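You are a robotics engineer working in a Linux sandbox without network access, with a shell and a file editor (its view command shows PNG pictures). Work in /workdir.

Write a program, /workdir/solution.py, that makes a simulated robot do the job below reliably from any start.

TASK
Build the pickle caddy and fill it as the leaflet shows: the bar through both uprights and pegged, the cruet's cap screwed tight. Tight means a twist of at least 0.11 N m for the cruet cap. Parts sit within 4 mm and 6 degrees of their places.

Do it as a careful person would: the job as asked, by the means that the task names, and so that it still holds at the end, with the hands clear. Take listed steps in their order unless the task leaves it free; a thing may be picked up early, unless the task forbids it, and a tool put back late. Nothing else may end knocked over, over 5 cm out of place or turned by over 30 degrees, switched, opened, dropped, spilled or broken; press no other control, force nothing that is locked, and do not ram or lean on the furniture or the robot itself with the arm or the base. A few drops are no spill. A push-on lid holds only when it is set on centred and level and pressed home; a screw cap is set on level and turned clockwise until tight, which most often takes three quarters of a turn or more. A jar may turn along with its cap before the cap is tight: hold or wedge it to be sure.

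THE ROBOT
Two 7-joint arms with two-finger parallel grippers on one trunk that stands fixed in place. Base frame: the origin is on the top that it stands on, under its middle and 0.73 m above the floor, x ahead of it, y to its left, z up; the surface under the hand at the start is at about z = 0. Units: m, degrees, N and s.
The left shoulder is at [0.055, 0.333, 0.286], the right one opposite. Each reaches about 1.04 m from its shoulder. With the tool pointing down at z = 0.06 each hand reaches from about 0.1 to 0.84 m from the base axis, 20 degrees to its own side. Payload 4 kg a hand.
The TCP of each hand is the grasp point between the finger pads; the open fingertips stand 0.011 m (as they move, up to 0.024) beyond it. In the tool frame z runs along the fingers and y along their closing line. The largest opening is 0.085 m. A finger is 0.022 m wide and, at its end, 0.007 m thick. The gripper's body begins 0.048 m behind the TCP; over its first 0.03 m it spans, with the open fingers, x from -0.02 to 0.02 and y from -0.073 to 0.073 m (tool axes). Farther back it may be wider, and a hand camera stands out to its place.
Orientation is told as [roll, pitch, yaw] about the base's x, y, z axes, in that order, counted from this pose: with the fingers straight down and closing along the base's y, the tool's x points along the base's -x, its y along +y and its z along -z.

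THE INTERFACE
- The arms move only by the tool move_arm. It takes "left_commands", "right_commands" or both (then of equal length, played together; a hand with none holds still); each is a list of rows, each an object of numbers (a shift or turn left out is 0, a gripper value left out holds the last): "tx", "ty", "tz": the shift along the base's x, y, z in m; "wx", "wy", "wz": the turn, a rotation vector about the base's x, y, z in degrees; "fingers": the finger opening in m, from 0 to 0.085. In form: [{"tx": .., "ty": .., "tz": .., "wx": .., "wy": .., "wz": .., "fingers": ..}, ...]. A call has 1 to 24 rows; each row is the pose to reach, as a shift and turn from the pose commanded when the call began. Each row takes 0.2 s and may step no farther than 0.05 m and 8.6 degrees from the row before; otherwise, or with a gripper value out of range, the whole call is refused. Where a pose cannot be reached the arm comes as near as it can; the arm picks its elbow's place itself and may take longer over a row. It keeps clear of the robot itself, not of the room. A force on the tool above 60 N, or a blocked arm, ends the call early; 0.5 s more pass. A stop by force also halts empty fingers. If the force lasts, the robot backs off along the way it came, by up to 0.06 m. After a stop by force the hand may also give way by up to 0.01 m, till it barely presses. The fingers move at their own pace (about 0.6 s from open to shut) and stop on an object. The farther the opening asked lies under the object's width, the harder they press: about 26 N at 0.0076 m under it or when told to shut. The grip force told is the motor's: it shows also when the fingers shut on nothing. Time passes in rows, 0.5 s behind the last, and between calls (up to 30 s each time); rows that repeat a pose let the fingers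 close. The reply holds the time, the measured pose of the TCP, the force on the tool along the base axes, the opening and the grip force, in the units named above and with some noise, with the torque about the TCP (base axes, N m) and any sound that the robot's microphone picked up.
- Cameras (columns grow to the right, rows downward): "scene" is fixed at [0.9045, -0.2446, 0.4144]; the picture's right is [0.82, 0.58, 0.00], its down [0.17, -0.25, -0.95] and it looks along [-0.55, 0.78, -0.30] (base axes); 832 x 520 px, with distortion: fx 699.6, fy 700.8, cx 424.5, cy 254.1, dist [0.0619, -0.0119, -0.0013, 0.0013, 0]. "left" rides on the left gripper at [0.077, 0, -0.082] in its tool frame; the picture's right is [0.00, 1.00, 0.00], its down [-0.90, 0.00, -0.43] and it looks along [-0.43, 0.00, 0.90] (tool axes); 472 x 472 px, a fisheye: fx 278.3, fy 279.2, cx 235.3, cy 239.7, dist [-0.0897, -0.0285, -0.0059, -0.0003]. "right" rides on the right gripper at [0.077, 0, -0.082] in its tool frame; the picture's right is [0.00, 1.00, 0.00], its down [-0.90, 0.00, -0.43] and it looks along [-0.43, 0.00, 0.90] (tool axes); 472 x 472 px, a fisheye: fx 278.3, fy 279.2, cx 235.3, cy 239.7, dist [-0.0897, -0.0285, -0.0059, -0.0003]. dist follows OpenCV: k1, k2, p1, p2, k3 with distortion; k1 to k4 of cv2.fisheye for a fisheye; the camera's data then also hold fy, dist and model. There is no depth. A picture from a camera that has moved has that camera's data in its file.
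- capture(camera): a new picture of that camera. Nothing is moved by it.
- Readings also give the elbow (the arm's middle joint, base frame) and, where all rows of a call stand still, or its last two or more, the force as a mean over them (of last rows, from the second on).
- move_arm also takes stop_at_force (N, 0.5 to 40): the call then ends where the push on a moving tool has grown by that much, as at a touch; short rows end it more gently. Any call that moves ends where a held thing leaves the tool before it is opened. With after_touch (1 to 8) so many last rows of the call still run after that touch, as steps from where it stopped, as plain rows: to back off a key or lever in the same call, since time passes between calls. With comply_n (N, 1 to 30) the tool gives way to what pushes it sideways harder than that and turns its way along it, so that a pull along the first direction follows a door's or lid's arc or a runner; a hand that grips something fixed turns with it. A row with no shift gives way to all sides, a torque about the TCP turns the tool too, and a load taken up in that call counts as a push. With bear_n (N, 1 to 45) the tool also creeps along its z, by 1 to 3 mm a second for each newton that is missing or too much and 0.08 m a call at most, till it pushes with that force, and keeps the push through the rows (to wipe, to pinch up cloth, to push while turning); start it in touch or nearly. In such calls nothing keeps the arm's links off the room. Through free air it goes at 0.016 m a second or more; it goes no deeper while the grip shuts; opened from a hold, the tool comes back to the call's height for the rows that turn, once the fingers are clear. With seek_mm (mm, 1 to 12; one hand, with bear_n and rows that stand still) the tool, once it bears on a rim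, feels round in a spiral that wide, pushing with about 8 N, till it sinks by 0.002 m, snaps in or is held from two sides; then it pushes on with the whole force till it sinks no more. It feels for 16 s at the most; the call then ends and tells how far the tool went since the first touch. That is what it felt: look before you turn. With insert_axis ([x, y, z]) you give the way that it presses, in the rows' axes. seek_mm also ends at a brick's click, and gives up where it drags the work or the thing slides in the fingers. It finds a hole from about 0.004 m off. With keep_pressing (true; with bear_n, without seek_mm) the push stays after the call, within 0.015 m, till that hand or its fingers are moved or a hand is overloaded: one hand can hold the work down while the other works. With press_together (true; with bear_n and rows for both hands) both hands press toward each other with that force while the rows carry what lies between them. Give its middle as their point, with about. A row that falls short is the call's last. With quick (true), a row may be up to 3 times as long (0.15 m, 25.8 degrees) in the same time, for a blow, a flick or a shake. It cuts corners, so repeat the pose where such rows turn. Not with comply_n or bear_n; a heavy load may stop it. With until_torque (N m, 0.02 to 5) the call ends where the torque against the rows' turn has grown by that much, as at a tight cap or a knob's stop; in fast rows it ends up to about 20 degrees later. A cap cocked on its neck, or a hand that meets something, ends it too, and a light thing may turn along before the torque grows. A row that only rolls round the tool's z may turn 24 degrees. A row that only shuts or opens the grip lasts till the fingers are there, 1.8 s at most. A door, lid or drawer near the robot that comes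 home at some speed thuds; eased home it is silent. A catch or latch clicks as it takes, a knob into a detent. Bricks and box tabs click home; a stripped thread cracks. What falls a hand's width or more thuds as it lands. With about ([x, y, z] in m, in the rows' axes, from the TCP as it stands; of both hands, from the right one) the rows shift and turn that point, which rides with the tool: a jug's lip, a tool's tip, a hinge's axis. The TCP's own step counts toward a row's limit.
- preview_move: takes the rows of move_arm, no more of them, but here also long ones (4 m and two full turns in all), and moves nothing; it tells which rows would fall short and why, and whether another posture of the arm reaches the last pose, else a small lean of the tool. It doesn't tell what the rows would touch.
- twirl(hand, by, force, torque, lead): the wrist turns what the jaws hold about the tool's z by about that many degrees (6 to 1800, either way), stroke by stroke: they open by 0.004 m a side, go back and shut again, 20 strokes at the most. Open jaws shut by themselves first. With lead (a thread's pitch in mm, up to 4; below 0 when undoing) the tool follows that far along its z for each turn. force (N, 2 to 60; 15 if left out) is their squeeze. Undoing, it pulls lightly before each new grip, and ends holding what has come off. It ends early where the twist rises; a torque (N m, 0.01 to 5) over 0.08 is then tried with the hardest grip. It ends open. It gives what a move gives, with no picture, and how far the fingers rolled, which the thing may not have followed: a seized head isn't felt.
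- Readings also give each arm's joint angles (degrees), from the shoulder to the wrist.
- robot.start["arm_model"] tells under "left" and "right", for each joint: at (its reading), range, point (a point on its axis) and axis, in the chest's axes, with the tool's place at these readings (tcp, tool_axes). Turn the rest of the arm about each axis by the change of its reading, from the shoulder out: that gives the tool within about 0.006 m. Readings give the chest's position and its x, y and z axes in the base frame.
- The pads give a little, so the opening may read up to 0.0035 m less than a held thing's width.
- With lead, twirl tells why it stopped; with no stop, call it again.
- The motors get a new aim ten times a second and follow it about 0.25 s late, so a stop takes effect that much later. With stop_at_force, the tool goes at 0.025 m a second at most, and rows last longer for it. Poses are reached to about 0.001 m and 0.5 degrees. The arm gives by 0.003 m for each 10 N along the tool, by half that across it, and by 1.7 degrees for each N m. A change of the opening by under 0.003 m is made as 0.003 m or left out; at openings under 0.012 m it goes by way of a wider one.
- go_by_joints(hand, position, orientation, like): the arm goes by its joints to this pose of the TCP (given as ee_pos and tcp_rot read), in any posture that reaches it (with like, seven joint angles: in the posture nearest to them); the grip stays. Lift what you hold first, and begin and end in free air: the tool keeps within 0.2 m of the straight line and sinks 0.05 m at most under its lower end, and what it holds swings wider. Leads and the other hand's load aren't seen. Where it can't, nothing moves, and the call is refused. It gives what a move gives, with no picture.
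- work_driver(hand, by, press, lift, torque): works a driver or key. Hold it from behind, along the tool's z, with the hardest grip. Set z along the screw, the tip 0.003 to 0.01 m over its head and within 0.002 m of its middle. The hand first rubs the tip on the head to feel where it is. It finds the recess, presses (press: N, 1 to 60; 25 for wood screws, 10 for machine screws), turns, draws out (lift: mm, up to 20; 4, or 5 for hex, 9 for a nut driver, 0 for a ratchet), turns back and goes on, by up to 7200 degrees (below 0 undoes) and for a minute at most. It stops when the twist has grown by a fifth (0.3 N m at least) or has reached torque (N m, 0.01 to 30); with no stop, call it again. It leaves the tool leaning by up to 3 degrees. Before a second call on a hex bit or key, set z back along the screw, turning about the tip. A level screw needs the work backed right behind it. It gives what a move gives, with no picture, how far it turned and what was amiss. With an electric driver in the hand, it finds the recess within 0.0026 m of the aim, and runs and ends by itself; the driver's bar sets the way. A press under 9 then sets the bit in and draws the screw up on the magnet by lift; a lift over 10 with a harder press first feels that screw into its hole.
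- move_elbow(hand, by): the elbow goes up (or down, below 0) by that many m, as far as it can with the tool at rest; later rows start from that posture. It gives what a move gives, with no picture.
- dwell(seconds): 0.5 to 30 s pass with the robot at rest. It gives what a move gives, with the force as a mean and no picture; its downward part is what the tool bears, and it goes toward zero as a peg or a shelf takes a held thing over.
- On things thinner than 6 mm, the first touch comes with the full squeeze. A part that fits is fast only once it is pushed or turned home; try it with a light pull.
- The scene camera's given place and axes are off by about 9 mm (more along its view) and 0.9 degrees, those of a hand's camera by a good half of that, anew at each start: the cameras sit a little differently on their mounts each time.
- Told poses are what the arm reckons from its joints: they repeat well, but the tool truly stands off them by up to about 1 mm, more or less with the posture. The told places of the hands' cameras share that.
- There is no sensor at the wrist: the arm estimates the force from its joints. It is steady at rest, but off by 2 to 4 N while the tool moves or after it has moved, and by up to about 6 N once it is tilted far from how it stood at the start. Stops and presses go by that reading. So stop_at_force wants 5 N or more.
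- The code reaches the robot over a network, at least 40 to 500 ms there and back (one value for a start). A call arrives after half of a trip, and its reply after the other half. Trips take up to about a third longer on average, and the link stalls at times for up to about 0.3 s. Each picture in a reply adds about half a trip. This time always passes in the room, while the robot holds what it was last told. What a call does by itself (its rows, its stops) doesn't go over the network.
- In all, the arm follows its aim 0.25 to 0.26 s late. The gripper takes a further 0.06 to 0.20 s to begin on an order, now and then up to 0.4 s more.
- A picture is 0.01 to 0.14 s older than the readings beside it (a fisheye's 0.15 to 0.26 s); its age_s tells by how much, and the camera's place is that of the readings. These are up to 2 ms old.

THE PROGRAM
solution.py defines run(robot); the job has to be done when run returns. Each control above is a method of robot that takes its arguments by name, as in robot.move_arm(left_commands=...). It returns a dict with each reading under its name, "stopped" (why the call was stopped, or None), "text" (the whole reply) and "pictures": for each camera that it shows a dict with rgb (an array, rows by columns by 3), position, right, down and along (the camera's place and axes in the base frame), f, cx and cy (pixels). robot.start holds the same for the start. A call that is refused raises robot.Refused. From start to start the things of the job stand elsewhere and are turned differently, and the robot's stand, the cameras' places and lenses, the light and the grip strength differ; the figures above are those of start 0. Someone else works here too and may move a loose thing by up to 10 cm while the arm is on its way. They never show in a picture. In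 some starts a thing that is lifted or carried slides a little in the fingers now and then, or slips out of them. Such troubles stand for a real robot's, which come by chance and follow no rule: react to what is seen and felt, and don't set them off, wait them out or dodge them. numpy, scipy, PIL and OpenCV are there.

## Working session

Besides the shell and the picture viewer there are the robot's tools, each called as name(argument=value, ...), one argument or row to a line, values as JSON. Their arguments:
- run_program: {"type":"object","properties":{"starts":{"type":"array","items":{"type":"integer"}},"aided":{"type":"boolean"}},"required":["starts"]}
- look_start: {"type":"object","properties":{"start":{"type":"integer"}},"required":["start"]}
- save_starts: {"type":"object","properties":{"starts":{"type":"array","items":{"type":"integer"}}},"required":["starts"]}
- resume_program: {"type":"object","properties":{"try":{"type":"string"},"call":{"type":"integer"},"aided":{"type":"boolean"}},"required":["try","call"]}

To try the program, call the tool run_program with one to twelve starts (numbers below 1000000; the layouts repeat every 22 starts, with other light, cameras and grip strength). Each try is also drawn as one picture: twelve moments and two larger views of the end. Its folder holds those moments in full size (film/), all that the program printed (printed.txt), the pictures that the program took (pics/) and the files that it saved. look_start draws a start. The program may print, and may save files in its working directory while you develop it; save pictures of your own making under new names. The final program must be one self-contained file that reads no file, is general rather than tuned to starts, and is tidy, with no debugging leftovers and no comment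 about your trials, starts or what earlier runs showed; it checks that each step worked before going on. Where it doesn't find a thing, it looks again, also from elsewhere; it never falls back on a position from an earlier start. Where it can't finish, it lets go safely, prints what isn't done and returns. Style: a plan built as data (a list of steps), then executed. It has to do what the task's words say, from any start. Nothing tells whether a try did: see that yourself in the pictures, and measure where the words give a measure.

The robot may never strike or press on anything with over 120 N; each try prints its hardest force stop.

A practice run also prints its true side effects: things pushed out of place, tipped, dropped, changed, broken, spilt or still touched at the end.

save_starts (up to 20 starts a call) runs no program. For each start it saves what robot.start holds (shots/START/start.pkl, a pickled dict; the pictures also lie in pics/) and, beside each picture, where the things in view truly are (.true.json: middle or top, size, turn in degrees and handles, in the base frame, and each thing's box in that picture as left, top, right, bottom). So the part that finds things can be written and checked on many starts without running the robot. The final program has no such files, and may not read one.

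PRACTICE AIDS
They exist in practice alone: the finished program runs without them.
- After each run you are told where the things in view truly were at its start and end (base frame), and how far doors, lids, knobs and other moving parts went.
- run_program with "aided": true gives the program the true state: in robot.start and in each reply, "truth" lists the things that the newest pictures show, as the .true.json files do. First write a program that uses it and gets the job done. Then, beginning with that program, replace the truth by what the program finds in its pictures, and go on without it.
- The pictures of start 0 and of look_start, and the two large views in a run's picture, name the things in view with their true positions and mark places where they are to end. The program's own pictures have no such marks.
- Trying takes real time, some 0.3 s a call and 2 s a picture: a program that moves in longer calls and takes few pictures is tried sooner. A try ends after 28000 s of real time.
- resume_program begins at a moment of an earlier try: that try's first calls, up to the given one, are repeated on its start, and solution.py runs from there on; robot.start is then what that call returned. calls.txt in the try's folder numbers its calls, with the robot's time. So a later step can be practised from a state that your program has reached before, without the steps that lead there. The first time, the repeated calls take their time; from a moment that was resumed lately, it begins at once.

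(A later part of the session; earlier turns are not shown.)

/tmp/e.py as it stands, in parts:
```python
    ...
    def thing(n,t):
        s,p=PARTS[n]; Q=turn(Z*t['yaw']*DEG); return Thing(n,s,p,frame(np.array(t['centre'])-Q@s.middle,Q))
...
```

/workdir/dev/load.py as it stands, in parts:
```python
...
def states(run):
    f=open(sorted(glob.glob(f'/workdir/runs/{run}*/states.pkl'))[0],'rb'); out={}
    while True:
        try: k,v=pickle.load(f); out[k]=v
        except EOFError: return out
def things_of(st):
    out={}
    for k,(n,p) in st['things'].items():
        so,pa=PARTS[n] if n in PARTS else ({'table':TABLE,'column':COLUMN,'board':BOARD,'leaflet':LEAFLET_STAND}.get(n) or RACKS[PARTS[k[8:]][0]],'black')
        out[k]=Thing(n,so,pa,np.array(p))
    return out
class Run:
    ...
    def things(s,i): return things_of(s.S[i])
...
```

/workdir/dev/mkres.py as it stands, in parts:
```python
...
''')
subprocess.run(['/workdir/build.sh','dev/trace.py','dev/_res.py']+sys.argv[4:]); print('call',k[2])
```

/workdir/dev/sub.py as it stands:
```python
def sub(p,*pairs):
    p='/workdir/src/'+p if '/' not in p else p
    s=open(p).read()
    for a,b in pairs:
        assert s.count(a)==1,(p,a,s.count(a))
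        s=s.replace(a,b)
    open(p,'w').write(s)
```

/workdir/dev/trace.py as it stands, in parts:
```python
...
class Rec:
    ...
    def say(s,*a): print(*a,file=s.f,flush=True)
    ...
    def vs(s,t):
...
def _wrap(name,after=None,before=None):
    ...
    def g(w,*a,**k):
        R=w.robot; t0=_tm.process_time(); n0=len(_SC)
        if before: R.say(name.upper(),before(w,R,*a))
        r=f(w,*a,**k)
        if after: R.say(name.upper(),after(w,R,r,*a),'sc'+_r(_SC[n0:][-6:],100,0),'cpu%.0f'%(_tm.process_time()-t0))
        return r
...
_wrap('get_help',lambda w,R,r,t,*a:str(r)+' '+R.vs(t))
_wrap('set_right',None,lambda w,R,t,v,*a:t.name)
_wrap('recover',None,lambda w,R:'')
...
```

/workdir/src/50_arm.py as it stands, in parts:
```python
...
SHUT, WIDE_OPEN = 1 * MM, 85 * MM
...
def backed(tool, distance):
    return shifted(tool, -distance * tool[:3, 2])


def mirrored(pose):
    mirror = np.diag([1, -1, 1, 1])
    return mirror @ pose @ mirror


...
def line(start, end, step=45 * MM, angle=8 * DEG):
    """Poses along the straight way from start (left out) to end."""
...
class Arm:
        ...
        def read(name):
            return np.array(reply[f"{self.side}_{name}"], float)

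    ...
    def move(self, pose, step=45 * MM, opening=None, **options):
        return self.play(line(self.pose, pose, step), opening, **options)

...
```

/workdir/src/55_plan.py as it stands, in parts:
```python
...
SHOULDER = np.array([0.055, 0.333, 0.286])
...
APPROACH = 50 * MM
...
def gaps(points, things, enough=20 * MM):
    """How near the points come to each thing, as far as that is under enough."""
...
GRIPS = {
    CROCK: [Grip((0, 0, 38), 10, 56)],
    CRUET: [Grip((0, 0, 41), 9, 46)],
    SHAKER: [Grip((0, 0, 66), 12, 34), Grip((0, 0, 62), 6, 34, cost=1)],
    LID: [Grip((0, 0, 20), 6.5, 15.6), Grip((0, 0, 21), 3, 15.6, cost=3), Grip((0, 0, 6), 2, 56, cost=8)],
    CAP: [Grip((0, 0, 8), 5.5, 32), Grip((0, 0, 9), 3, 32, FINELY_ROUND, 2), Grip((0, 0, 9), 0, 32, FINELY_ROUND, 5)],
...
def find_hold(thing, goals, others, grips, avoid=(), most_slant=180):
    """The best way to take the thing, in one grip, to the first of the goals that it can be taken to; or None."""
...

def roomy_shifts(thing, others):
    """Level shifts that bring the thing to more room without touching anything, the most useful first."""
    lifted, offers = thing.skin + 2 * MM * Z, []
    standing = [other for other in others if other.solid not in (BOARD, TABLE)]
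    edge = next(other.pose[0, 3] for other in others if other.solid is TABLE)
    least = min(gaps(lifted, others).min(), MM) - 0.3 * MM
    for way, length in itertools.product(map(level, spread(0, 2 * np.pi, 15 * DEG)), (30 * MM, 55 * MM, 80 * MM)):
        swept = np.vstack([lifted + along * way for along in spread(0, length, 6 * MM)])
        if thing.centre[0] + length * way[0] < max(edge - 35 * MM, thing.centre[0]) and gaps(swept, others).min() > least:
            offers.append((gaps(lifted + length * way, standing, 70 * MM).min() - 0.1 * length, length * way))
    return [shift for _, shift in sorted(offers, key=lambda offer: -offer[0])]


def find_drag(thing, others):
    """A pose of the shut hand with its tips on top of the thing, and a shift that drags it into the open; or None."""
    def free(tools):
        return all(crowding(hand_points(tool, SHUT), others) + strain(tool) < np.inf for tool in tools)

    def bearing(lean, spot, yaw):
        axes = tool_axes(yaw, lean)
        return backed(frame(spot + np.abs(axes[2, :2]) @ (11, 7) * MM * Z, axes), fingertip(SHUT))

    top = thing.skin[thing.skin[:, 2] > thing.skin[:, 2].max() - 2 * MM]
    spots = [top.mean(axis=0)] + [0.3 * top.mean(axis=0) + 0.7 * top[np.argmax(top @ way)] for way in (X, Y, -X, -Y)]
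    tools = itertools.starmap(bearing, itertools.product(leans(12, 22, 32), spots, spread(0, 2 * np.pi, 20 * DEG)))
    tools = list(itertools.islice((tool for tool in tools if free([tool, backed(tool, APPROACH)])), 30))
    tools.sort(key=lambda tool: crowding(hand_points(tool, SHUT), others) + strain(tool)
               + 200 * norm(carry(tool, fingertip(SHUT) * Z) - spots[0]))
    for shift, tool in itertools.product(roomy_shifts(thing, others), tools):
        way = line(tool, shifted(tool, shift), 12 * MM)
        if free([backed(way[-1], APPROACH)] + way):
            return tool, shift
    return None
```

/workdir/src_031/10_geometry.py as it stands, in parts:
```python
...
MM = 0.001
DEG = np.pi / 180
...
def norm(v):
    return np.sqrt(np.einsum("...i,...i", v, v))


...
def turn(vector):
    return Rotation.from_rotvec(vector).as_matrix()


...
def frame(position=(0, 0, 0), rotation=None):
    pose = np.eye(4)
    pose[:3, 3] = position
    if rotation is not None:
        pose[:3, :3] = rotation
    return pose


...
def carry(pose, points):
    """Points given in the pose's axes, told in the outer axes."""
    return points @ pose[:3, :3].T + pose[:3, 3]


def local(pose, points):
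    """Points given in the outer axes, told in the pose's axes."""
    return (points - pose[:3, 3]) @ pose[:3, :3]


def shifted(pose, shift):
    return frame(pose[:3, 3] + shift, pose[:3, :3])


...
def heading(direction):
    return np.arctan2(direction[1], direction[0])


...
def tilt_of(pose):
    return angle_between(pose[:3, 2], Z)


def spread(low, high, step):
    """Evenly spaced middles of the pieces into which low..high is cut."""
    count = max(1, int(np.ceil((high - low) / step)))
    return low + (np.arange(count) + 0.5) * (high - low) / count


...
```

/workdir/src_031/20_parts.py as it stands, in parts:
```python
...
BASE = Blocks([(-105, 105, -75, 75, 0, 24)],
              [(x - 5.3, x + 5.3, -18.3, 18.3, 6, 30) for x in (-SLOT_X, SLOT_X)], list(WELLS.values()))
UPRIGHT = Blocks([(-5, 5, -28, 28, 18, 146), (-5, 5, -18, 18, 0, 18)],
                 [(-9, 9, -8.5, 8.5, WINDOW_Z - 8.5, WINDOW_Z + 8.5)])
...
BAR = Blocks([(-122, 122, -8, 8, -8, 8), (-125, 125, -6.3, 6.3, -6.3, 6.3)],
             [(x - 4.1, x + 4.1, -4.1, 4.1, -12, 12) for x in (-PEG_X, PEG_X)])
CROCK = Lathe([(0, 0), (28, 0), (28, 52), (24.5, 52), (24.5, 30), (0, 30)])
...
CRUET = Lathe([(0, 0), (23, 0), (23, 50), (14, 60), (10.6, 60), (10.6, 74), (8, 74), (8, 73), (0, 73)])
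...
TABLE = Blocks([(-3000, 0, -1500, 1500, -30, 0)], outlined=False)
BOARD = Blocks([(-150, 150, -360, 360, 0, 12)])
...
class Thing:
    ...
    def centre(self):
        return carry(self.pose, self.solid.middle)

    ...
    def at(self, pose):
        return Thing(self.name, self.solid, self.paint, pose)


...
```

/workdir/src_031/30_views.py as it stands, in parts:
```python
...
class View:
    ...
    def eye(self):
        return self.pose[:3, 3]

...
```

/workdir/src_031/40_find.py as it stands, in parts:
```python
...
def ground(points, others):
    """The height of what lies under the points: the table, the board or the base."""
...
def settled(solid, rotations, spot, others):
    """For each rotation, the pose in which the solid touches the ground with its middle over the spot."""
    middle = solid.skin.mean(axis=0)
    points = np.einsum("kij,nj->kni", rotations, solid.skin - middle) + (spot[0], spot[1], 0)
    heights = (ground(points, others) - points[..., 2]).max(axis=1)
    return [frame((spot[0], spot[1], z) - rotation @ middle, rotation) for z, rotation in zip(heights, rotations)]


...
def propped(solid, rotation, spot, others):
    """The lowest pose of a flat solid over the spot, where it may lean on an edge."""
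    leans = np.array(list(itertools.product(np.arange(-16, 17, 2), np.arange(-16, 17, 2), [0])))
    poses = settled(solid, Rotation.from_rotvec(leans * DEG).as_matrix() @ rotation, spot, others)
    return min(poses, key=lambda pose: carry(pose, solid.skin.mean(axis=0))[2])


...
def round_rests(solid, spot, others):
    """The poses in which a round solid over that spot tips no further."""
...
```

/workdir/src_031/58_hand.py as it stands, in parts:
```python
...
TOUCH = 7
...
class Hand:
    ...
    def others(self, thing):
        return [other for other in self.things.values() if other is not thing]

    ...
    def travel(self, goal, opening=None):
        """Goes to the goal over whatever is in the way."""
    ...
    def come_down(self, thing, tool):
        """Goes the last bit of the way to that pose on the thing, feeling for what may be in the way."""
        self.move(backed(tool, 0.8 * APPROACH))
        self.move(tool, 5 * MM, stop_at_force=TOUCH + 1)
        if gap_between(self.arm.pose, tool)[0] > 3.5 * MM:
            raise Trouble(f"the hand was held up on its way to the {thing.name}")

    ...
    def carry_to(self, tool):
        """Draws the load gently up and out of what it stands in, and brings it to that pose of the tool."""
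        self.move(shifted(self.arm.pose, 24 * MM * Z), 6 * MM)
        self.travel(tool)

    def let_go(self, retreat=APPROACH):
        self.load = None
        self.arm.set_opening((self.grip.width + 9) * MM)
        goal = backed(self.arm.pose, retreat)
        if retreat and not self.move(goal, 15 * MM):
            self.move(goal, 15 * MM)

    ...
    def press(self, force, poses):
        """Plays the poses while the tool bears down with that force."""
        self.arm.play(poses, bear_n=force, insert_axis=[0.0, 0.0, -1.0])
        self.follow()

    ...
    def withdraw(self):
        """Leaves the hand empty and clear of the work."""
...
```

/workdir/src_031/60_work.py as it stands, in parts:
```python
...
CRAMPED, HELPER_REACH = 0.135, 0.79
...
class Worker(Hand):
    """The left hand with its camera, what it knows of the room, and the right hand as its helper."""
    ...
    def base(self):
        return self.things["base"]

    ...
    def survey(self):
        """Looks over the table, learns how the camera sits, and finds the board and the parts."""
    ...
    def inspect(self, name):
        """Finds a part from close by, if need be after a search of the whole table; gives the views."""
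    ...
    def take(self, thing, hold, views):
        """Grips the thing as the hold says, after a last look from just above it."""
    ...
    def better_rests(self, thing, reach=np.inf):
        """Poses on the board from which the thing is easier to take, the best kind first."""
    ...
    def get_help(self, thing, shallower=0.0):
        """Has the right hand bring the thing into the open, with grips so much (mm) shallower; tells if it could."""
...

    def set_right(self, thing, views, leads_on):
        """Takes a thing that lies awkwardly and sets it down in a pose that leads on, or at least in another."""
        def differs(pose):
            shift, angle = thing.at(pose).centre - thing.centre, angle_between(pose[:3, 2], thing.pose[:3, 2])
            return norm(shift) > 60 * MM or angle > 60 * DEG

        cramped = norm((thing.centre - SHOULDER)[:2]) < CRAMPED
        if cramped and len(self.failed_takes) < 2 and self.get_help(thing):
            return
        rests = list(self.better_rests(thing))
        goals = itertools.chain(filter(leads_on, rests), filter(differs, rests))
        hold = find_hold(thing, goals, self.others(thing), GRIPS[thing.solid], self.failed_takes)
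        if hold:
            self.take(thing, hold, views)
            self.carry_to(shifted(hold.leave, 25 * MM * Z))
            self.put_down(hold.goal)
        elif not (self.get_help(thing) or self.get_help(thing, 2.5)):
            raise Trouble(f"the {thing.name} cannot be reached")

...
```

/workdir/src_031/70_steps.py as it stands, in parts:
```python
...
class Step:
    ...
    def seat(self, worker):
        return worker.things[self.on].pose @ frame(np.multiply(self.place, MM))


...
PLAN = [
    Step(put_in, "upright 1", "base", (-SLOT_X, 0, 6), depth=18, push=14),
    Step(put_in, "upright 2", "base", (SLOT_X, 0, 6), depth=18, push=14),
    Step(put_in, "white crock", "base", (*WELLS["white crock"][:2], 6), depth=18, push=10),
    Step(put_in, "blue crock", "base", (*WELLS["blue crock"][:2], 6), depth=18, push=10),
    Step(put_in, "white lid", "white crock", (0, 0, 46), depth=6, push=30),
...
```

```bash
cd /workdir/dev; export OMP_NUM_THREADS=1 OPENBLAS_NUM_THREADS=1; cat > t38.py <<'EOF'
"""coverage: random rests along the carry corridor; is there a hold (left/helper) or a drag?"""
from load import *
rng=np.random.default_rng(int(sys.argv[2])); runs=['031_start%d'%s for s in (56,62,65,66,67,68,69,70,71,72,73,74)]
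SS={r:states(r) for r in runs}
for name in sys.argv[1].split(','):
    res=[]; t1=time.time()
    while len(res)<int(sys.argv[3]) and time.time()-t1<float(sys.argv[4]):
        run=runs[rng.integers(len(runs))]; S=SS[run]; key=[k for k in S if isinstance(k,tuple) and k[1]==name]
        if not key: continue
        T=things_of(S[key[0]]); w=Worker.__new__(Worker); w.things=T; w.failed_takes=[]; w.seats={}; w.load=None
        th=T[name]; step=[s for s in PLAN if s.part==name][0]; goal=step.seat(w); u=rng.uniform()
        spot=u*th.centre+(1-u)*goal[:3,3]+rng.normal(0,0.04,3); spot[2]=0; oth=w.others(th)
        if spot[0]>T['table'].pose[0,3]-0.01: continue
        if th.solid.round:
            rs=round_rests(th.solid,spot,oth)
            if th.solid in (CROCK,CRUET): rs=[p for p in rs if tilt_of(p)<100*DEG]
            pose=rs[rng.integers(len(rs))]
            if tilt_of(pose)<4*DEG: pose=settled(th.solid,np.array([np.eye(3)]),spot,oth)[0]
        else:
            rot=turn(rng.uniform(0,6.28)*Z)@(np.eye(3) if th.solid is BAR else turn(90*DEG*Y)); pose=propped(th.solid,rot,spot,oth)
        sk=carry(pose,th.solid.skin)
        if gaps(sk,[o for o in oth if o.solid not in (BOARD,BASE,TABLE)]).min()<0.5*MM: continue
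        if ground(spot[None],oth)[0]<ground(sk,oth).max()-13*MM: continue
        th.pose=pose; G=GRIPS[th.solid]
        def helper(sh):
            H={n:o.at(mirrored(o.pose)) for n,o in T.items()}; twin=H[name]
            return find_hold(twin,map(mirrored,w.better_rests(th,HELPER_REACH)),[o for o in H.values() if o is not twin],[replace(g,depth=g.depth-sh) for g in G])
        r='L' if find_hold(th,w.better_rests(th),oth,G) else 'R' if helper(0) or helper(2.5) else 'D' if find_drag(th,oth) else '--'
        res.append(r)
        if r in('D','--'): print('  ',name,r,run[-2:],'world',np.round(th.centre*1e3),'base',np.round(local(T['base'].pose,th.centre)*1e3),'tilt %.0f head %.0f'%(tilt_of(pose)/DEG,heading(pose[:3,2])/DEG),flush=True)
    print(name,{k:res.count(k) for k in set(res)},flush=True)
EOF
(timeout 570 python3 t38.py "upright 1,upright 2,white crock,blue crock,white lid" 1 40 105 > /tmp/o1 &  timeout 570 python3 t38.py "cruet,cap,shaker,bar,peg 1" 1 40 105 > /tmp/o2; wait); cat /tmp/o1 /tmp/o2
```

```text
   upright 1 D 73 world [370. 712.  41.] base [-103.   -1.   29.] tilt 90 head 48
   upright 1 D 67 world [426. 856.  17.] base [177. -35.   5.] tilt 90 head 22
   upright 1 D 62 world [447. 552.  41.] base [-99. -33.  29.] tilt 90 head -119
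upright 1 {'L': 37, 'D': 3}
   upright 2 D 73 world [376. 513.  41.] base [95. 22. 29.] tilt 90 head 7
   upright 2 D 56 world [505. 553.  17.] base [133.  88.   5.] tilt 90 head -179
   upright 2 D 73 world [391. 526.  41.] base [80. 36. 29.] tilt 90 head 79
   upright 2 D 62 world [407. 657.  41.] base [ 9.  1. 29.] tilt 90 head 58
   upright 2 D 73 world [352. 519.  41.] base [90. -2. 29.] tilt 90 head 91
   upright 2 D 74 world [447. 552.  41.] base [ 14. -66.  29.] tilt 90 head 4
   upright 2 D 56 world [396. 565.  17.] base [147. -21.   5.] tilt 90 head 170
upright 2 {'L': 33, 'D': 7}
   white crock D 62 world [366. 596.  64.] base [-49.  45.  52.] tilt 90 head -9
white crock {'L': 39, 'D': 1}
   blue crock D 65 world [425. 574.  64.] base [ 24. -34.  52.] tilt 90 head 9
   blue crock D 74 world [417. 653.  64.] base [-34.  29.  52.] tilt 90 head -117
blue crock {'L': 38, 'D': 2}
white lid {'R': 1, 'L': 32}
cruet {'L': 40}
cap {'R': 1, 'L': 11}
   shaker D 62 world [367. 709.  53.] base [62. 37. 41.] tilt 90 head 135
   shaker D 65 world [482. 871.  52.] base [321. -89.  40.] tilt 180 head 117
   shaker D 74 world [526. 682.  53.] base [68. 74. 41.] tilt 90 head -135
shaker {'D': 3, 'L': 37}
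   bar D 69 world [164. 651.  18.] base [-192.   63.    6.] tilt 16 head 180
bar {'D': 1, 'L': 39}
   peg 1 -- 69 world [482. 870.  10.] base [138. 265.  -2.] tilt 103 head 65
   peg 1 D 67 world [418. 856.  15.] base [172. -26.   4.] tilt 90 head 130
   peg 1 D 66 world [283. 605.  40.] base [-92.  60.  27.] tilt 90 head 110
   peg 1 -- 67 world [497. 991.   4.] base [320. -79.  -8.] tilt 90 head -77
   peg 1 D 56 world [465. 860.  15.] base [-154.  -26.    3.] tilt 90 head -49
   peg 1 -- 68 world [380. 662.  40.] base [ 3.  0. 27.] tilt 90 head 180
   peg 1 D 74 world [494. 872.  15.] base [  2. 256.   3.] tilt 90 head -118
   peg 1 D 74 world [551. 833.   4.] base [ 66. 228.  -9.] tilt 90 head 110
   peg 1 D 67 world [ 419. 1026.   15.] base [340.   4.   4.] tilt 90 head -155
   peg 1 D 69 world [441. 929.  15.] base [ 99. 325.   4.] tilt 90 head -175
   peg 1 D 72 world [472. 901.  16.] base [ 67. 215.   3.] tilt 90 head 169
   peg 1 D 70 world [451. 727.  15.] base [143.  -5.   3.] tilt 90 head 16
   peg 1 D 67 world [ 409. 1031.   15.] base [343.  15.   4.] tilt 90 head -124
   peg 1 D 56 world [417. 789.  40.] base [-73. -56.  27.] tilt 90 head -178
   peg 1 D 65 world [379. 681.  15.] base [130.  12.   3.] tilt 90 head 2
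peg 1 {'--': 3, 'D': 12, 'L': 15}
```

```bash
cd /workdir/dev; export OMP_NUM_THREADS=1 OPENBLAS_NUM_THREADS=1; python3 - <<'EOF'
from sub import sub
p='/workdir/src/55_plan.py'; s=open(p).read()
i=s.index('def roomy_shifts'); j=s.index('def find_drag')
s=s[:i]+'''def roomy_shifts(thing, others):
    """Level shifts that bring the thing to more room and within easy reach, touching nothing; the best first."""
    lifted, offers = thing.skin + 2 * MM * Z, []
    standing = [other for other in others if carry(other.pose, other.solid.high)[2] > lifted[:, 2].min() + 3 * MM
                or other.solid not in (BOARD, TABLE)]
    edge = next(other.pose[0, 3] for other in others if other.solid is TABLE)
    least = min(gaps(lifted, others).min(), MM) - 0.3 * MM
    for way, length in itertools.product(map(level, spread(0, 2 * np.pi, 15 * DEG)), (30 * MM, 55 * MM, 80 * MM)):
        end, swept = thing.centre + length * way, np.vstack([lifted + gone * way for gone in spread(0, length, 6 * MM)])
        if end[0] < max(edge - 30 * MM, thing.centre[0]) and gaps(swept, others).min() > least:
            cramp = np.sum((1 - gaps(lifted + length * way, standing, 70 * MM) / (70 * MM)) ** 2)
            stretch = max(abs(norm((end - SHOULDER)[:2]) - 0.48) - 0.15, 0)
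            offers.append((cramp + 10 * stretch + length, length * way))
    return [shift for _, shift in sorted(offers, key=lambda offer: offer[0])]


'''+s[j:]
open(p,'w').write(s)
sub('60_work.py',
('''    def set_right(self''','''    def drag(self, thing):
        """Bears on the thing with the shut fingers and drags it into the open; tells if it could."""
        found = find_drag(thing, self.others(thing))
        if not found:
            return False
        tool, shift = found
        self.travel(backed(tool, APPROACH), SHUT)
        self.come_down(thing, backed(tool, 8 * MM))
        self.move(shifted(tool, -4 * MM * Z), 2 * MM, stop_at_force=TOUCH)
        self.press(TOUCH, [self.arm.pose] * 2 + line(self.arm.pose, shifted(self.arm.pose, shift), 5 * MM))
        self.move(backed(self.arm.pose, APPROACH), 15 * MM)
        thing.pose = shifted(thing.pose, shift)
        return True

    def set_right(self'''),
('''        elif not (self.get_help(thing) or self.get_help(thing, 2.5)):''','''        elif not (self.get_help(thing) or self.get_help(thing, 2.5) or self.drag(thing)):'''))
s=open('trace.py').read()
s=s.replace("_wrap('set_right'","_wrap('drag',lambda w,R,r,t:str(r)+' '+R.vs(t),lambda w,R,t:R.vs(t))\n_wrap('set_right'")
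open('trace.py','w').write(s)
EOF
cat > dragtest.py <<'EOF'


# ---- dev only: lay a part on or beside the base and drag it
def _main(robot):
    w=Worker(robot); w.survey(); rng=np.random.default_rng(int(np.asarray(robot.start['pictures']['left']['rgb']).sum()))
    names=[['peg 1','peg 2'],['peg 2','cap'],['peg 1','upright 1'],['peg 2','white lid']][int(rng.integers(4))]
    for name in names:
        try:
            views=w.inspect(name); th=w.things[name]; base=w.base
            if th.solid.round: rot=np.eye(3) if tilt_of(th.pose)<DEG else th.pose[:3,:3]
            else: rot=turn(rng.uniform(0,6.28)*Z)@turn(25*DEG*Y)
            on=rng.random()<0.5; side=np.sign(local(base.pose,SHOULDER)[:2]); k=int(rng.integers(2))
            spot=np.r_[side*([(70,62),(96,45)] if on else [(30,75+th.solid.radius/MM+6),(105+th.solid.radius/MM+6,20)])[k]*MM,0]
            if th.solid is UPRIGHT: spot=np.zeros(3)
            spot=carry(base.pose,spot)
            goal=shifted(settled(th.solid,np.array([rot]),spot,w.others(th))[0],3*MM*Z)
            hold=find_hold(th,[shifted(goal,k*10*MM*Z) for k in range(4)]+[frame(goal[:3,3]+15*MM*Z)],w.others(th),GRIPS[th.solid])
            if not hold: robot.say('NO HOLD',name); continue
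            w.take(th,hold,views); w.carry_to(shifted(hold.leave,25*MM*Z)); w.move(hold.leave,5*MM); w.let_go()
            for k in range(2):
                w.inspect(name); robot.say('BEFORE',robot.vs(th)); w.drag(th)
            w.inspect(name); robot.say('AFTER',robot.vs(th))
        except Trouble as e: w.withdraw()
    w.withdraw()
EOF
cd ..; ./build.sh dev/trace.py dev/dragtest.py; python3 -c "import solution"
```

```text
(no output)
```

run_program(
  starts=[40,41,43,47,62,65,66,69],
  aided=true,
)

```text
start 40: the program ran to its end; ended at 187 s after 91 calls; force stops 0; side effects: none; picture: runs/032_start40/film.png
truly, at the start (base frame, m): caddy base middle [0.407, 0.648, 0.024], turned 94.0 degrees; white pickle crock middle [0.277, 0.479, 0.038], turned 89.0 degrees; blue pickle crock middle [0.27, 0.886, 0.038], turned -127.0 degrees; soy cruet middle [0.244, 0.378, 0.049], turned -3.0 degrees; chilli shaker middle [0.261, 0.811, 0.052], turned 0.0 degrees; caddy upright middle [0.391, 0.462, 0.085], turned 89.0 degrees; locking peg middle [0.42, 0.372, 0.038], turned 89.0 degrees; caddy upright middle [0.398, 0.862, 0.085], turned 89.0 degrees; locking peg middle [0.429, 0.952, 0.038], turned 89.0 degrees; carrying bar middle [0.215, 0.665, 0.02], turned 89.0 degrees; white crock lid middle [0.352, 0.285, 0.02], turned -45.0 degrees; blue crock lid middle [0.195, 0.973, 0.025], turned -178.0 degrees; cruet cap middle [0.155, 0.358, 0.02], turned -38.0 degrees; pickle caddy leaflet middle [0.05, 0.698, 0.133], turned 89.0 degrees; teal t-shirt middle [0.278, -0.09, 0.022], its own corners (two of the hem, then the upper outer ends) [[0.329, -0.067, 0.003], [0.274, -0.096, 0.002], [0.246, -0.028, 0.001], [0.322, -0.205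, 0.002]], the middle of its top edge [0.233, -0.125, 0.002], 22% lying open; hand mill leaflet middle [-0.177, 0.87, 0.133], turned 90.0 degrees
truly, at the end (base frame, m): caddy base middle [0.407, 0.648, 0.024], turned 94.0 degrees; white pickle crock middle [0.277, 0.479, 0.038], turned 89.0 degrees; blue pickle crock middle [0.27, 0.886, 0.038], turned -127.0 degrees; soy cruet middle [0.244, 0.378, 0.049], turned -3.0 degrees; chilli shaker middle [0.261, 0.811, 0.052], turned 0.0 degrees; caddy upright middle [0.391, 0.462, 0.085], turned 89.0 degrees; locking peg middle [0.283, 0.602, 0.016], turned 29.0 degrees; caddy upright middle [0.398, 0.862, 0.085], turned 89.0 degrees; locking peg middle [0.429, 0.952, 0.038], turned 89.0 degrees; carrying bar middle [0.215, 0.665, 0.02], turned 89.0 degrees; white crock lid middle [0.352, 0.285, 0.02], turned -45.0 degrees; blue crock lid middle [0.195, 0.973, 0.025], turned -178.0 degrees; cruet cap middle [0.155, 0.358, 0.02], turned -38.0 degrees; folded yellow t-shirt middle [0.335, -0.395, 0.031], turned 91.0 degrees; teal t-shirt middle [0.278, -0.09, 0.022], its own corners (two of the hem, then the upper outer ends) [[0.329, -0.067, 0.003], [0.274, -0.096, 0.002], [0.246, -0.028, 0.001], [0.322, -0.205, 0.002]], the middle of its top edge [0.233, -0.125, 0.002], 22% lying open; folded yellow t-shirt middle [0.325, -0.399, 0.01], turned 89.0 degrees

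start 41: the program ran to its end; ended at 259 s after 137 calls; force stops 0; side effects: none; picture: runs/032_start41/film.png
truly, at the start (base frame, m): caddy base middle [0.405, 0.65, 0.024], turned 90.0 degrees; white pickle crock middle [0.529, 0.615, 0.038], turned -20.0 degrees; blue pickle crock middle [0.346, 1.032, 0.032], turned 69.0 degrees; soy cruet middle [0.417, 0.22, 0.023], turned 174.0 degrees; chilli shaker middle [0.379, 0.908, 0.052], turned -45.0 degrees; caddy upright middle [0.453, 0.45, 0.085], turned 90.0 degrees; locking peg middle [0.483, 0.359, 0.038], turned 90.0 degrees; caddy upright middle [0.457, 0.85, 0.085], turned 90.0 degrees; locking peg middle [0.487, 0.939, 0.038], turned 90.0 degrees; carrying bar middle [0.257, 0.602, 0.02], turned -100.0 degrees; white crock lid middle [0.344, 0.33, 0.025], turned -32.0 degrees; blue crock lid middle [0.254, 0.942, 0.025], turned 164.0 degrees; cruet cap middle [0.235, 0.339, 0.026], turned 94.0 degrees; pickle caddy leaflet middle [0.092, 0.622, 0.133], turned 91.0 degrees; teal t-shirt middle [0.328, -0.09, 0.022], its own corners (two of the hem, then the upper outer ends) [[0.379, -0.067, 0.003], [0.324, -0.096, 0.002], [0.296, -0.028, 0.001], [0.372, -0.205, 0.002]], the middle of its top edge [0.283, -0.125, 0.002], 22% lying open; black board middle [0.385, 0.65, 0.015], turned 90.0 degrees
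truly, at the end (base frame, m): caddy base middle [0.409, 0.687, 0.024], turned 90.0 degrees; white pickle crock middle [0.529, 0.615, 0.038], turned -20.0 degrees; blue pickle crock middle [0.346, 1.032, 0.032], turned 70.0 degrees; soy cruet middle [0.417, 0.22, 0.023], turned 174.0 degrees; chilli shaker middle [0.379, 0.908, 0.052], turned -45.0 degrees; caddy upright middle [0.401, 0.641, 0.041], turned -139.0 degrees; locking peg middle [0.483, 0.359, 0.038], turned 90.0 degrees; caddy upright middle [0.457, 0.85, 0.085], turned 90.0 degrees; locking peg middle [0.334, 0.507, 0.016], turned -130.0 degrees; carrying bar middle [0.257, 0.602, 0.02], turned -100.0 degrees; white crock lid middle [0.344, 0.33, 0.025], turned -32.0 degrees; blue crock lid middle [0.254, 0.942, 0.025], turned 164.0 degrees; cruet cap middle [0.235, 0.339, 0.026], turned 94.0 degrees; black board middle [0.385, 0.65, 0.015], turned 90.0 degrees; teal t-shirt middle [0.328, -0.09, 0.022], its own corners (two of the hem, then the upper outer ends) [[0.379, -0.067, 0.003], [0.324, -0.096, 0.002], [0.296, -0.028, 0.001], [0.372, -0.205, 0.002]], the middle of its top edge [0.283, -0.125, 0.002], 22% lying open; folded yellow t-shirt middle [0.385, -0.395, 0.031], turned 91.0 degrees

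start 43: the program ran to its end; ended at 223 s after 119 calls; force stops 0; side effects: none; picture: runs/032_start43/film.png
truly, at the start (base frame, m): caddy base middle [0.39, 0.55, 0.024], turned 90.0 degrees; white pickle crock middle [0.347, 0.347, 0.038], turned 28.0 degrees; blue pickle crock middle [0.541, 0.803, 0.033], turned 151.0 degrees; soy cruet middle [0.474, 0.167, 0.037], turned -154.0 degrees; chilli shaker middle [0.512, 0.894, 0.052], turned -69.0 degrees; caddy upright middle [0.44, 0.35, 0.085], turned 90.0 degrees; locking peg middle [0.47, 0.26, 0.038], turned 90.0 degrees; caddy upright middle [0.44, 0.75, 0.085], turned 90.0 degrees; locking peg middle [0.47, 0.84, 0.038], turned 90.0 degrees; carrying bar middle [0.26, 0.55, 0.02], turned 90.0 degrees; white crock lid middle [0.378, 0.244, 0.025], turned -59.0 degrees; blue crock lid middle [0.288, 0.779, 0.025], turned 32.0 degrees; cruet cap middle [0.225, 0.281, 0.026], turned -48.0 degrees; black board middle [0.37, 0.55, 0.015], turned 90.0 degrees; pickle caddy leaflet middle [0.091, 0.643, 0.133], turned 88.0 degrees; teal t-shirt middle [0.328, -0.19, 0.022], its own corners (two of the hem, then the upper outer ends) [[0.379, -0.167, 0.003], [0.324, -0.196, 0.002], [0.296, -0.128, 0.001], [0.372, -0.305, 0.002]], the middle of its top edge [0.283, -0.225, 0.002], 22% lying open
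truly, at the end (base frame, m): caddy base middle [0.39, 0.55, 0.024], turned 90.0 degrees; white pickle crock middle [0.347, 0.347, 0.038], turned 28.0 degrees; blue pickle crock middle [0.541, 0.803, 0.033], turned 151.0 degrees; soy cruet middle [0.474, 0.167, 0.037], turned -154.0 degrees; chilli shaker middle [0.512, 0.894, 0.052], turned -69.0 degrees; caddy upright middle [0.44, 0.35, 0.085], turned 90.0 degrees; locking peg middle [0.29, 0.51, 0.016], turned -29.0 degrees; caddy upright middle [0.44, 0.75, 0.085], turned 90.0 degrees; locking peg middle [0.348, 0.502, 0.034], turned -113.0 degrees; carrying bar middle [0.26, 0.55, 0.02], turned 90.0 degrees; white crock lid middle [0.378, 0.244, 0.025], turned -59.0 degrees; blue crock lid middle [0.288, 0.779, 0.025], turned 32.0 degrees; cruet cap middle [0.225, 0.281, 0.026], turned -48.0 degrees; black board middle [0.37, 0.55, 0.015], turned 90.0 degrees; pickle caddy leaflet middle [0.091, 0.643, 0.133], turned 88.0 degrees; teal t-shirt middle [0.328, -0.19, 0.022], its own corners (two of the hem, then the upper outer ends) [[0.379, -0.167, 0.003], [0.324, -0.196, 0.002], [0.296, -0.128, 0.001], [0.372, -0.305, 0.002]], the middle of its top edge [0.283, -0.225, 0.002], 22% lying open

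start 47: the program ran to its end; ended at 161 s after 70 calls; force stops 2, the hardest at 90 N; side effects: none; picture: runs/032_start47/film.png
truly, at the start (base frame, m): caddy base middle [0.358, 0.597, 0.024], turned 3.0 degrees; white pickle crock middle [0.483, 0.415, 0.035], turned -168.0 degrees; blue pickle crock middle [0.275, 0.785, 0.038], turned 90.0 degrees; soy cruet middle [0.368, 0.216, 0.037], turned 124.0 degrees; chilli shaker middle [0.299, 0.719, 0.052], turned 33.0 degrees; caddy upright middle [0.39, 0.4, 0.085], turned 90.0 degrees; locking peg middle [0.42, 0.31, 0.038], turned 90.0 degrees; caddy upright middle [0.39, 0.8, 0.085], turned 90.0 degrees; locking peg middle [0.42, 0.89, 0.038], turned 90.0 degrees; carrying bar middle [0.21, 0.6, 0.02], turned 90.0 degrees; white crock lid middle [0.233, 0.274, 0.025], turned 94.0 degrees; blue crock lid middle [0.195, 0.84, 0.025], turned 79.0 degrees; cruet cap middle [0.152, 0.353, 0.014], turned 93.0 degrees; pickle caddy leaflet middle [0.045, 0.675, 0.133], turned 90.0 degrees; black board middle [0.32, 0.6, 0.015], turned 90.0 degrees; teal t-shirt middle [0.278, -0.14, 0.022], its own corners (two of the hem, then the upper outer ends) [[0.329, -0.117, 0.003], [0.274, -0.146, 0.002], [0.246, -0.078, 0.001], [0.322, -0.255, 0.002]], the middle of its top edge [0.233, -0.175, 0.002], 22% lying open
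truly, at the end (base frame, m): caddy base middle [0.358, 0.648, 0.024], turned 5.0 degrees; white pickle crock middle [0.502, 0.452, 0.032], turned 157.0 degrees; blue pickle crock middle [0.269, 0.835, 0.038], turned 92.0 degrees; soy cruet middle [0.368, 0.216, 0.037], turned 124.0 degrees; chilli shaker middle [0.295, 0.77, 0.052], turned 35.0 degrees; caddy upright middle [0.396, 0.457, 0.085], turned 92.0 degrees; locking peg middle [0.429, 0.368, 0.038], turned 92.0 degrees; caddy upright middle [0.383, 0.864, 0.085], turned 92.0 degrees; locking peg middle [0.411, 0.949, 0.038], turned 92.0 degrees; carrying bar middle [0.21, 0.649, 0.02], turned 92.0 degrees; white crock lid middle [0.243, 0.322, 0.025], turned 96.0 degrees; blue crock lid middle [0.187, 0.887, 0.025], turned 80.0 degrees; cruet cap middle [0.152, 0.353, 0.014], turned 93.0 degrees; teal t-shirt middle [0.278, -0.14, 0.022], its own corners (two of the hem, then the upper outer ends) [[0.329, -0.117, 0.003], [0.274, -0.146, 0.002], [0.246, -0.078, 0.001], [0.322, -0.255, 0.002]], the middle of its top edge [0.233, -0.175, 0.002], 22% lying open; folded yellow t-shirt middle [0.335, -0.445, 0.031], turned 91.0 degrees; folded yellow t-shirt middle [0.325, -0.449, 0.01], turned 89.0 degrees

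start 62: the program ran to its end; ended at 289 s after 143 calls; force stops 1, the hardest at 60 N; side effects: none; picture: runs/032_start62/film.png
truly, at the start (base frame, m): caddy base middle [0.408, 0.648, 0.024], turned 94.0 degrees; white pickle crock middle [0.277, 0.479, 0.038], turned 89.0 degrees; blue pickle crock middle [0.27, 0.886, 0.038], turned -127.0 degrees; soy cruet middle [0.244, 0.377, 0.049], turned -3.0 degrees; chilli shaker middle [0.261, 0.811, 0.052], turned 0.0 degrees; caddy upright middle [0.392, 0.462, 0.085], turned 89.0 degrees; locking peg middle [0.42, 0.372, 0.038], turned 89.0 degrees; caddy upright middle [0.398, 0.862, 0.085], turned 89.0 degrees; locking peg middle [0.43, 0.952, 0.038], turned 89.0 degrees; carrying bar middle [0.215, 0.665, 0.02], turned 89.0 degrees; white crock lid middle [0.353, 0.285, 0.02], turned -45.0 degrees; blue crock lid middle [0.195, 0.973, 0.025], turned -178.0 degrees; cruet cap middle [0.155, 0.358, 0.02], turned -38.0 degrees; pickle caddy leaflet middle [0.05, 0.698, 0.133], turned 89.0 degrees; teal t-shirt middle [0.278, -0.09, 0.022], its own corners (two of the hem, then the upper outer ends) [[0.329, -0.067, 0.003], [0.274, -0.096, 0.002], [0.246, -0.028, 0.001], [0.322, -0.205, 0.002]], the middle of its top edge [0.233, -0.125, 0.002], 22% lying open; hand mill leaflet middle [-0.177, 0.87, 0.133], turned 90.0 degrees
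truly, at the end (base frame, m): caddy base middle [0.41, 0.646, 0.024], turned 94.0 degrees; white pickle crock middle [0.277, 0.479, 0.038], turned 89.0 degrees; blue pickle crock middle [0.27, 0.886, 0.038], turned -127.0 degrees; soy cruet middle [0.244, 0.377, 0.049], turned -3.0 degrees; chilli shaker middle [0.261, 0.811, 0.052], turned 0.0 degrees; caddy upright middle [0.392, 0.462, 0.085], turned 89.0 degrees; locking peg middle [0.42, 0.372, 0.038], turned 89.0 degrees; caddy upright middle [0.426, 0.697, 0.041], turned -145.0 degrees; locking peg middle [0.317, 0.569, 0.024], turned -141.0 degrees; carrying bar middle [0.215, 0.665, 0.02], turned 89.0 degrees; white crock lid middle [0.353, 0.285, 0.02], turned -45.0 degrees; blue crock lid middle [0.195, 0.973, 0.025], turned -178.0 degrees; cruet cap middle [0.155, 0.358, 0.02], turned -38.0 degrees; black board middle [0.325, 0.663, 0.015], turned 89.0 degrees; folded yellow t-shirt middle [0.335, -0.395, 0.031], turned 91.0 degrees; teal t-shirt middle [0.278, -0.09, 0.022], its own corners (two of the hem, then the upper outer ends) [[0.329, -0.067, 0.003], [0.274, -0.096, 0.002], [0.246, -0.028, 0.001], [0.322, -0.205, 0.002]], the middle of its top edge [0.233, -0.125, 0.002], 22% lying open

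start 65: the program ran to its end; ended at 269 s after 131 calls; force stops 0; side effects: none; picture: runs/032_start65/film.png
truly, at the start (base frame, m): caddy base middle [0.39, 0.55, 0.024], turned 90.0 degrees; white pickle crock middle [0.347, 0.347, 0.038], turned 28.0 degrees; blue pickle crock middle [0.541, 0.803, 0.033], turned 151.0 degrees; soy cruet middle [0.474, 0.167, 0.037], turned -154.0 degrees; chilli shaker middle [0.512, 0.894, 0.052], turned -69.0 degrees; caddy upright middle [0.44, 0.35, 0.085], turned 90.0 degrees; locking peg middle [0.47, 0.26, 0.038], turned 90.0 degrees; caddy upright middle [0.44, 0.75, 0.085], turned 90.0 degrees; locking peg middle [0.47, 0.84, 0.038], turned 90.0 degrees; carrying bar middle [0.26, 0.55, 0.02], turned 90.0 degrees; white crock lid middle [0.378, 0.244, 0.025], turned -59.0 degrees; blue crock lid middle [0.288, 0.779, 0.025], turned 32.0 degrees; cruet cap middle [0.225, 0.281, 0.026], turned -48.0 degrees; black board middle [0.37, 0.55, 0.015], turned 90.0 degrees; teal t-shirt middle [0.328, -0.19, 0.022], its own corners (two of the hem, then the upper outer ends) [[0.379, -0.167, 0.003], [0.324, -0.196, 0.002], [0.296, -0.128, 0.001], [0.372, -0.305, 0.002]], the middle of its top edge [0.283, -0.225, 0.002], 22% lying open; pickle caddy leaflet middle [0.091, 0.643, 0.133], turned 88.0 degrees
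truly, at the end (base frame, m): caddy base middle [0.394, 0.553, 0.024], turned 90.0 degrees; white pickle crock middle [0.347, 0.347, 0.038], turned 28.0 degrees; blue pickle crock middle [0.541, 0.804, 0.033], turned 151.0 degrees; soy cruet middle [0.474, 0.167, 0.037], turned -154.0 degrees; chilli shaker middle [0.512, 0.894, 0.052], turned -69.0 degrees; caddy upright middle [0.44, 0.35, 0.085], turned 90.0 degrees; locking peg middle [0.287, 0.584, 0.016], turned -150.0 degrees; caddy upright middle [0.44, 0.75, 0.085], turned 90.0 degrees; locking peg middle [0.374, 0.489, 0.04], turned 15.0 degrees; carrying bar middle [0.26, 0.55, 0.02], turned 90.0 degrees; white crock lid middle [0.378, 0.244, 0.025], turned -59.0 degrees; blue crock lid middle [0.288, 0.779, 0.025], turned 32.0 degrees; cruet cap middle [0.225, 0.281, 0.026], turned -48.0 degrees; pickle caddy leaflet middle [0.091, 0.643, 0.133], turned 88.0 degrees; black board middle [0.37, 0.55, 0.015], turned 90.0 degrees; teal t-shirt middle [0.328, -0.19, 0.022], its own corners (two of the hem, then the upper outer ends) [[0.379, -0.167, 0.003], [0.324, -0.196, 0.002], [0.296, -0.128, 0.001], [0.372, -0.305, 0.002]], the middle of its top edge [0.283, -0.225, 0.002], 22% lying open

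start 66: the program ran to its end; ended at 217 s after 101 calls; force stops 0; side effects: none; picture: runs/032_start66/film.png
truly, at the start (base frame, m): caddy base middle [0.35, 0.693, 0.024], turned 86.0 degrees; white pickle crock middle [0.337, 0.479, 0.038], turned -11.0 degrees; blue pickle crock middle [0.362, 0.98, 0.038], turned 179.0 degrees; soy cruet middle [0.479, 0.212, 0.023], turned -10.0 degrees; chilli shaker middle [0.514, 0.738, 0.052], turned 63.0 degrees; caddy upright middle [0.44, 0.45, 0.085], turned 90.0 degrees; locking peg middle [0.47, 0.36, 0.038], turned 90.0 degrees; caddy upright middle [0.44, 0.85, 0.085], turned 90.0 degrees; locking peg middle [0.47, 0.94, 0.038], turned 90.0 degrees; carrying bar middle [0.228, 0.587, 0.02], turned 95.0 degrees; white crock lid middle [0.285, 0.317, 0.025], turned 106.0 degrees; blue crock lid middle [0.274, 0.875, 0.025], turned 106.0 degrees; cruet cap middle [0.249, 0.386, 0.026], turned 41.0 degrees; pickle caddy leaflet middle [0.089, 0.653, 0.133], turned 91.0 degrees; teal t-shirt middle [0.328, -0.09, 0.022], its own corners (two of the hem, then the upper outer ends) [[0.379, -0.067, 0.003], [0.324, -0.096, 0.002], [0.296, -0.028, 0.001], [0.372, -0.205, 0.002]], the middle of its top edge [0.283, -0.125, 0.002], 22% lying open; black board middle [0.37, 0.65, 0.015], turned 90.0 degrees
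truly, at the end (base frame, m): caddy base middle [0.351, 0.691, 0.024], turned 87.0 degrees; white pickle crock middle [0.337, 0.479, 0.038], turned -11.0 degrees; blue pickle crock middle [0.362, 0.98, 0.038], turned 179.0 degrees; soy cruet middle [0.479, 0.212, 0.023], turned -10.0 degrees; chilli shaker middle [0.514, 0.738, 0.052], turned 63.0 degrees; caddy upright middle [0.44, 0.45, 0.085], turned 90.0 degrees; locking peg middle [0.3, 0.607, 0.04], turned -12.0 degrees; caddy upright middle [0.44, 0.85, 0.085], turned 90.0 degrees; locking peg middle [0.47, 0.94, 0.038], turned 90.0 degrees; carrying bar middle [0.228, 0.587, 0.02], turned 95.0 degrees; white crock lid middle [0.285, 0.317, 0.025], turned 106.0 degrees; blue crock lid middle [0.274, 0.875, 0.025], turned 106.0 degrees; cruet cap middle [0.278, 0.456, 0.026], turned 39.0 degrees; teal t-shirt middle [0.328, -0.09, 0.022], its own corners (two of the hem, then the upper outer ends) [[0.379, -0.067, 0.003], [0.324, -0.096, 0.002], [0.296, -0.028, 0.001], [0.372, -0.205, 0.002]], the middle of its top edge [0.283, -0.125, 0.002], 22% lying open; folded yellow t-shirt middle [0.385, -0.395, 0.031], turned 91.0 degrees; folded yellow t-shirt middle [0.375, -0.399, 0.01], turned 89.0 degrees

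start 69: the program ran to its end; ended at 289 s after 159 calls; force stops 0; side effects: none; picture: runs/032_start69/film.png
truly, at the start (base frame, m): caddy base middle [0.358, 0.597, 0.024], turned 3.0 degrees; white pickle crock middle [0.483, 0.415, 0.035], turned -168.0 degrees; blue pickle crock middle [0.275, 0.785, 0.038], turned 90.0 degrees; soy cruet middle [0.368, 0.216, 0.037], turned 124.0 degrees; chilli shaker middle [0.299, 0.719, 0.052], turned 33.0 degrees; caddy upright middle [0.39, 0.4, 0.085], turned 90.0 degrees; locking peg middle [0.42, 0.31, 0.038], turned 90.0 degrees; caddy upright middle [0.39, 0.8, 0.085], turned 90.0 degrees; locking peg middle [0.42, 0.89, 0.038], turned 90.0 degrees; carrying bar middle [0.21, 0.6, 0.02], turned 90.0 degrees; white crock lid middle [0.233, 0.274, 0.025], turned 94.0 degrees; blue crock lid middle [0.195, 0.84, 0.025], turned 79.0 degrees; cruet cap middle [0.152, 0.353, 0.014], turned 93.0 degrees; pickle caddy leaflet middle [0.045, 0.675, 0.133], turned 90.0 degrees; teal t-shirt middle [0.278, -0.14, 0.022], its own corners (two of the hem, then the upper outer ends) [[0.329, -0.117, 0.003], [0.274, -0.146, 0.002], [0.246, -0.078, 0.001], [0.322, -0.255, 0.002]], the middle of its top edge [0.233, -0.175, 0.002], 22% lying open; black board middle [0.32, 0.6, 0.015], turned 90.0 degrees
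truly, at the end (base frame, m): caddy base middle [0.363, 0.596, 0.024], turned 3.0 degrees; white pickle crock middle [0.483, 0.415, 0.034], turned -168.0 degrees; blue pickle crock middle [0.275, 0.785, 0.038], turned 90.0 degrees; soy cruet middle [0.368, 0.216, 0.037], turned 124.0 degrees; chilli shaker middle [0.299, 0.719, 0.052], turned 33.0 degrees; caddy upright middle [0.385, 0.646, 0.041], turned -105.0 degrees; locking peg middle [0.42, 0.31, 0.038], turned 90.0 degrees; caddy upright middle [0.39, 0.8, 0.085], turned 90.0 degrees; locking peg middle [0.228, 0.548, 0.027], turned 153.0 degrees; carrying bar middle [0.21, 0.6, 0.02], turned 90.0 degrees; white crock lid middle [0.233, 0.274, 0.025], turned 94.0 degrees; blue crock lid middle [0.195, 0.84, 0.025], turned 79.0 degrees; cruet cap middle [0.152, 0.353, 0.014], turned 93.0 degrees; black board middle [0.32, 0.6, 0.015], turned 90.0 degrees; teal t-shirt middle [0.278, -0.14, 0.022], its own corners (two of the hem, then the upper outer ends) [[0.329, -0.117, 0.003], [0.274, -0.146, 0.002], [0.246, -0.078, 0.001], [0.322, -0.255, 0.002]], the middle of its top edge [0.233, -0.175, 0.002], 22% lying open; folded yellow t-shirt middle [0.335, -0.445, 0.031], turned 91.0 degrees
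```

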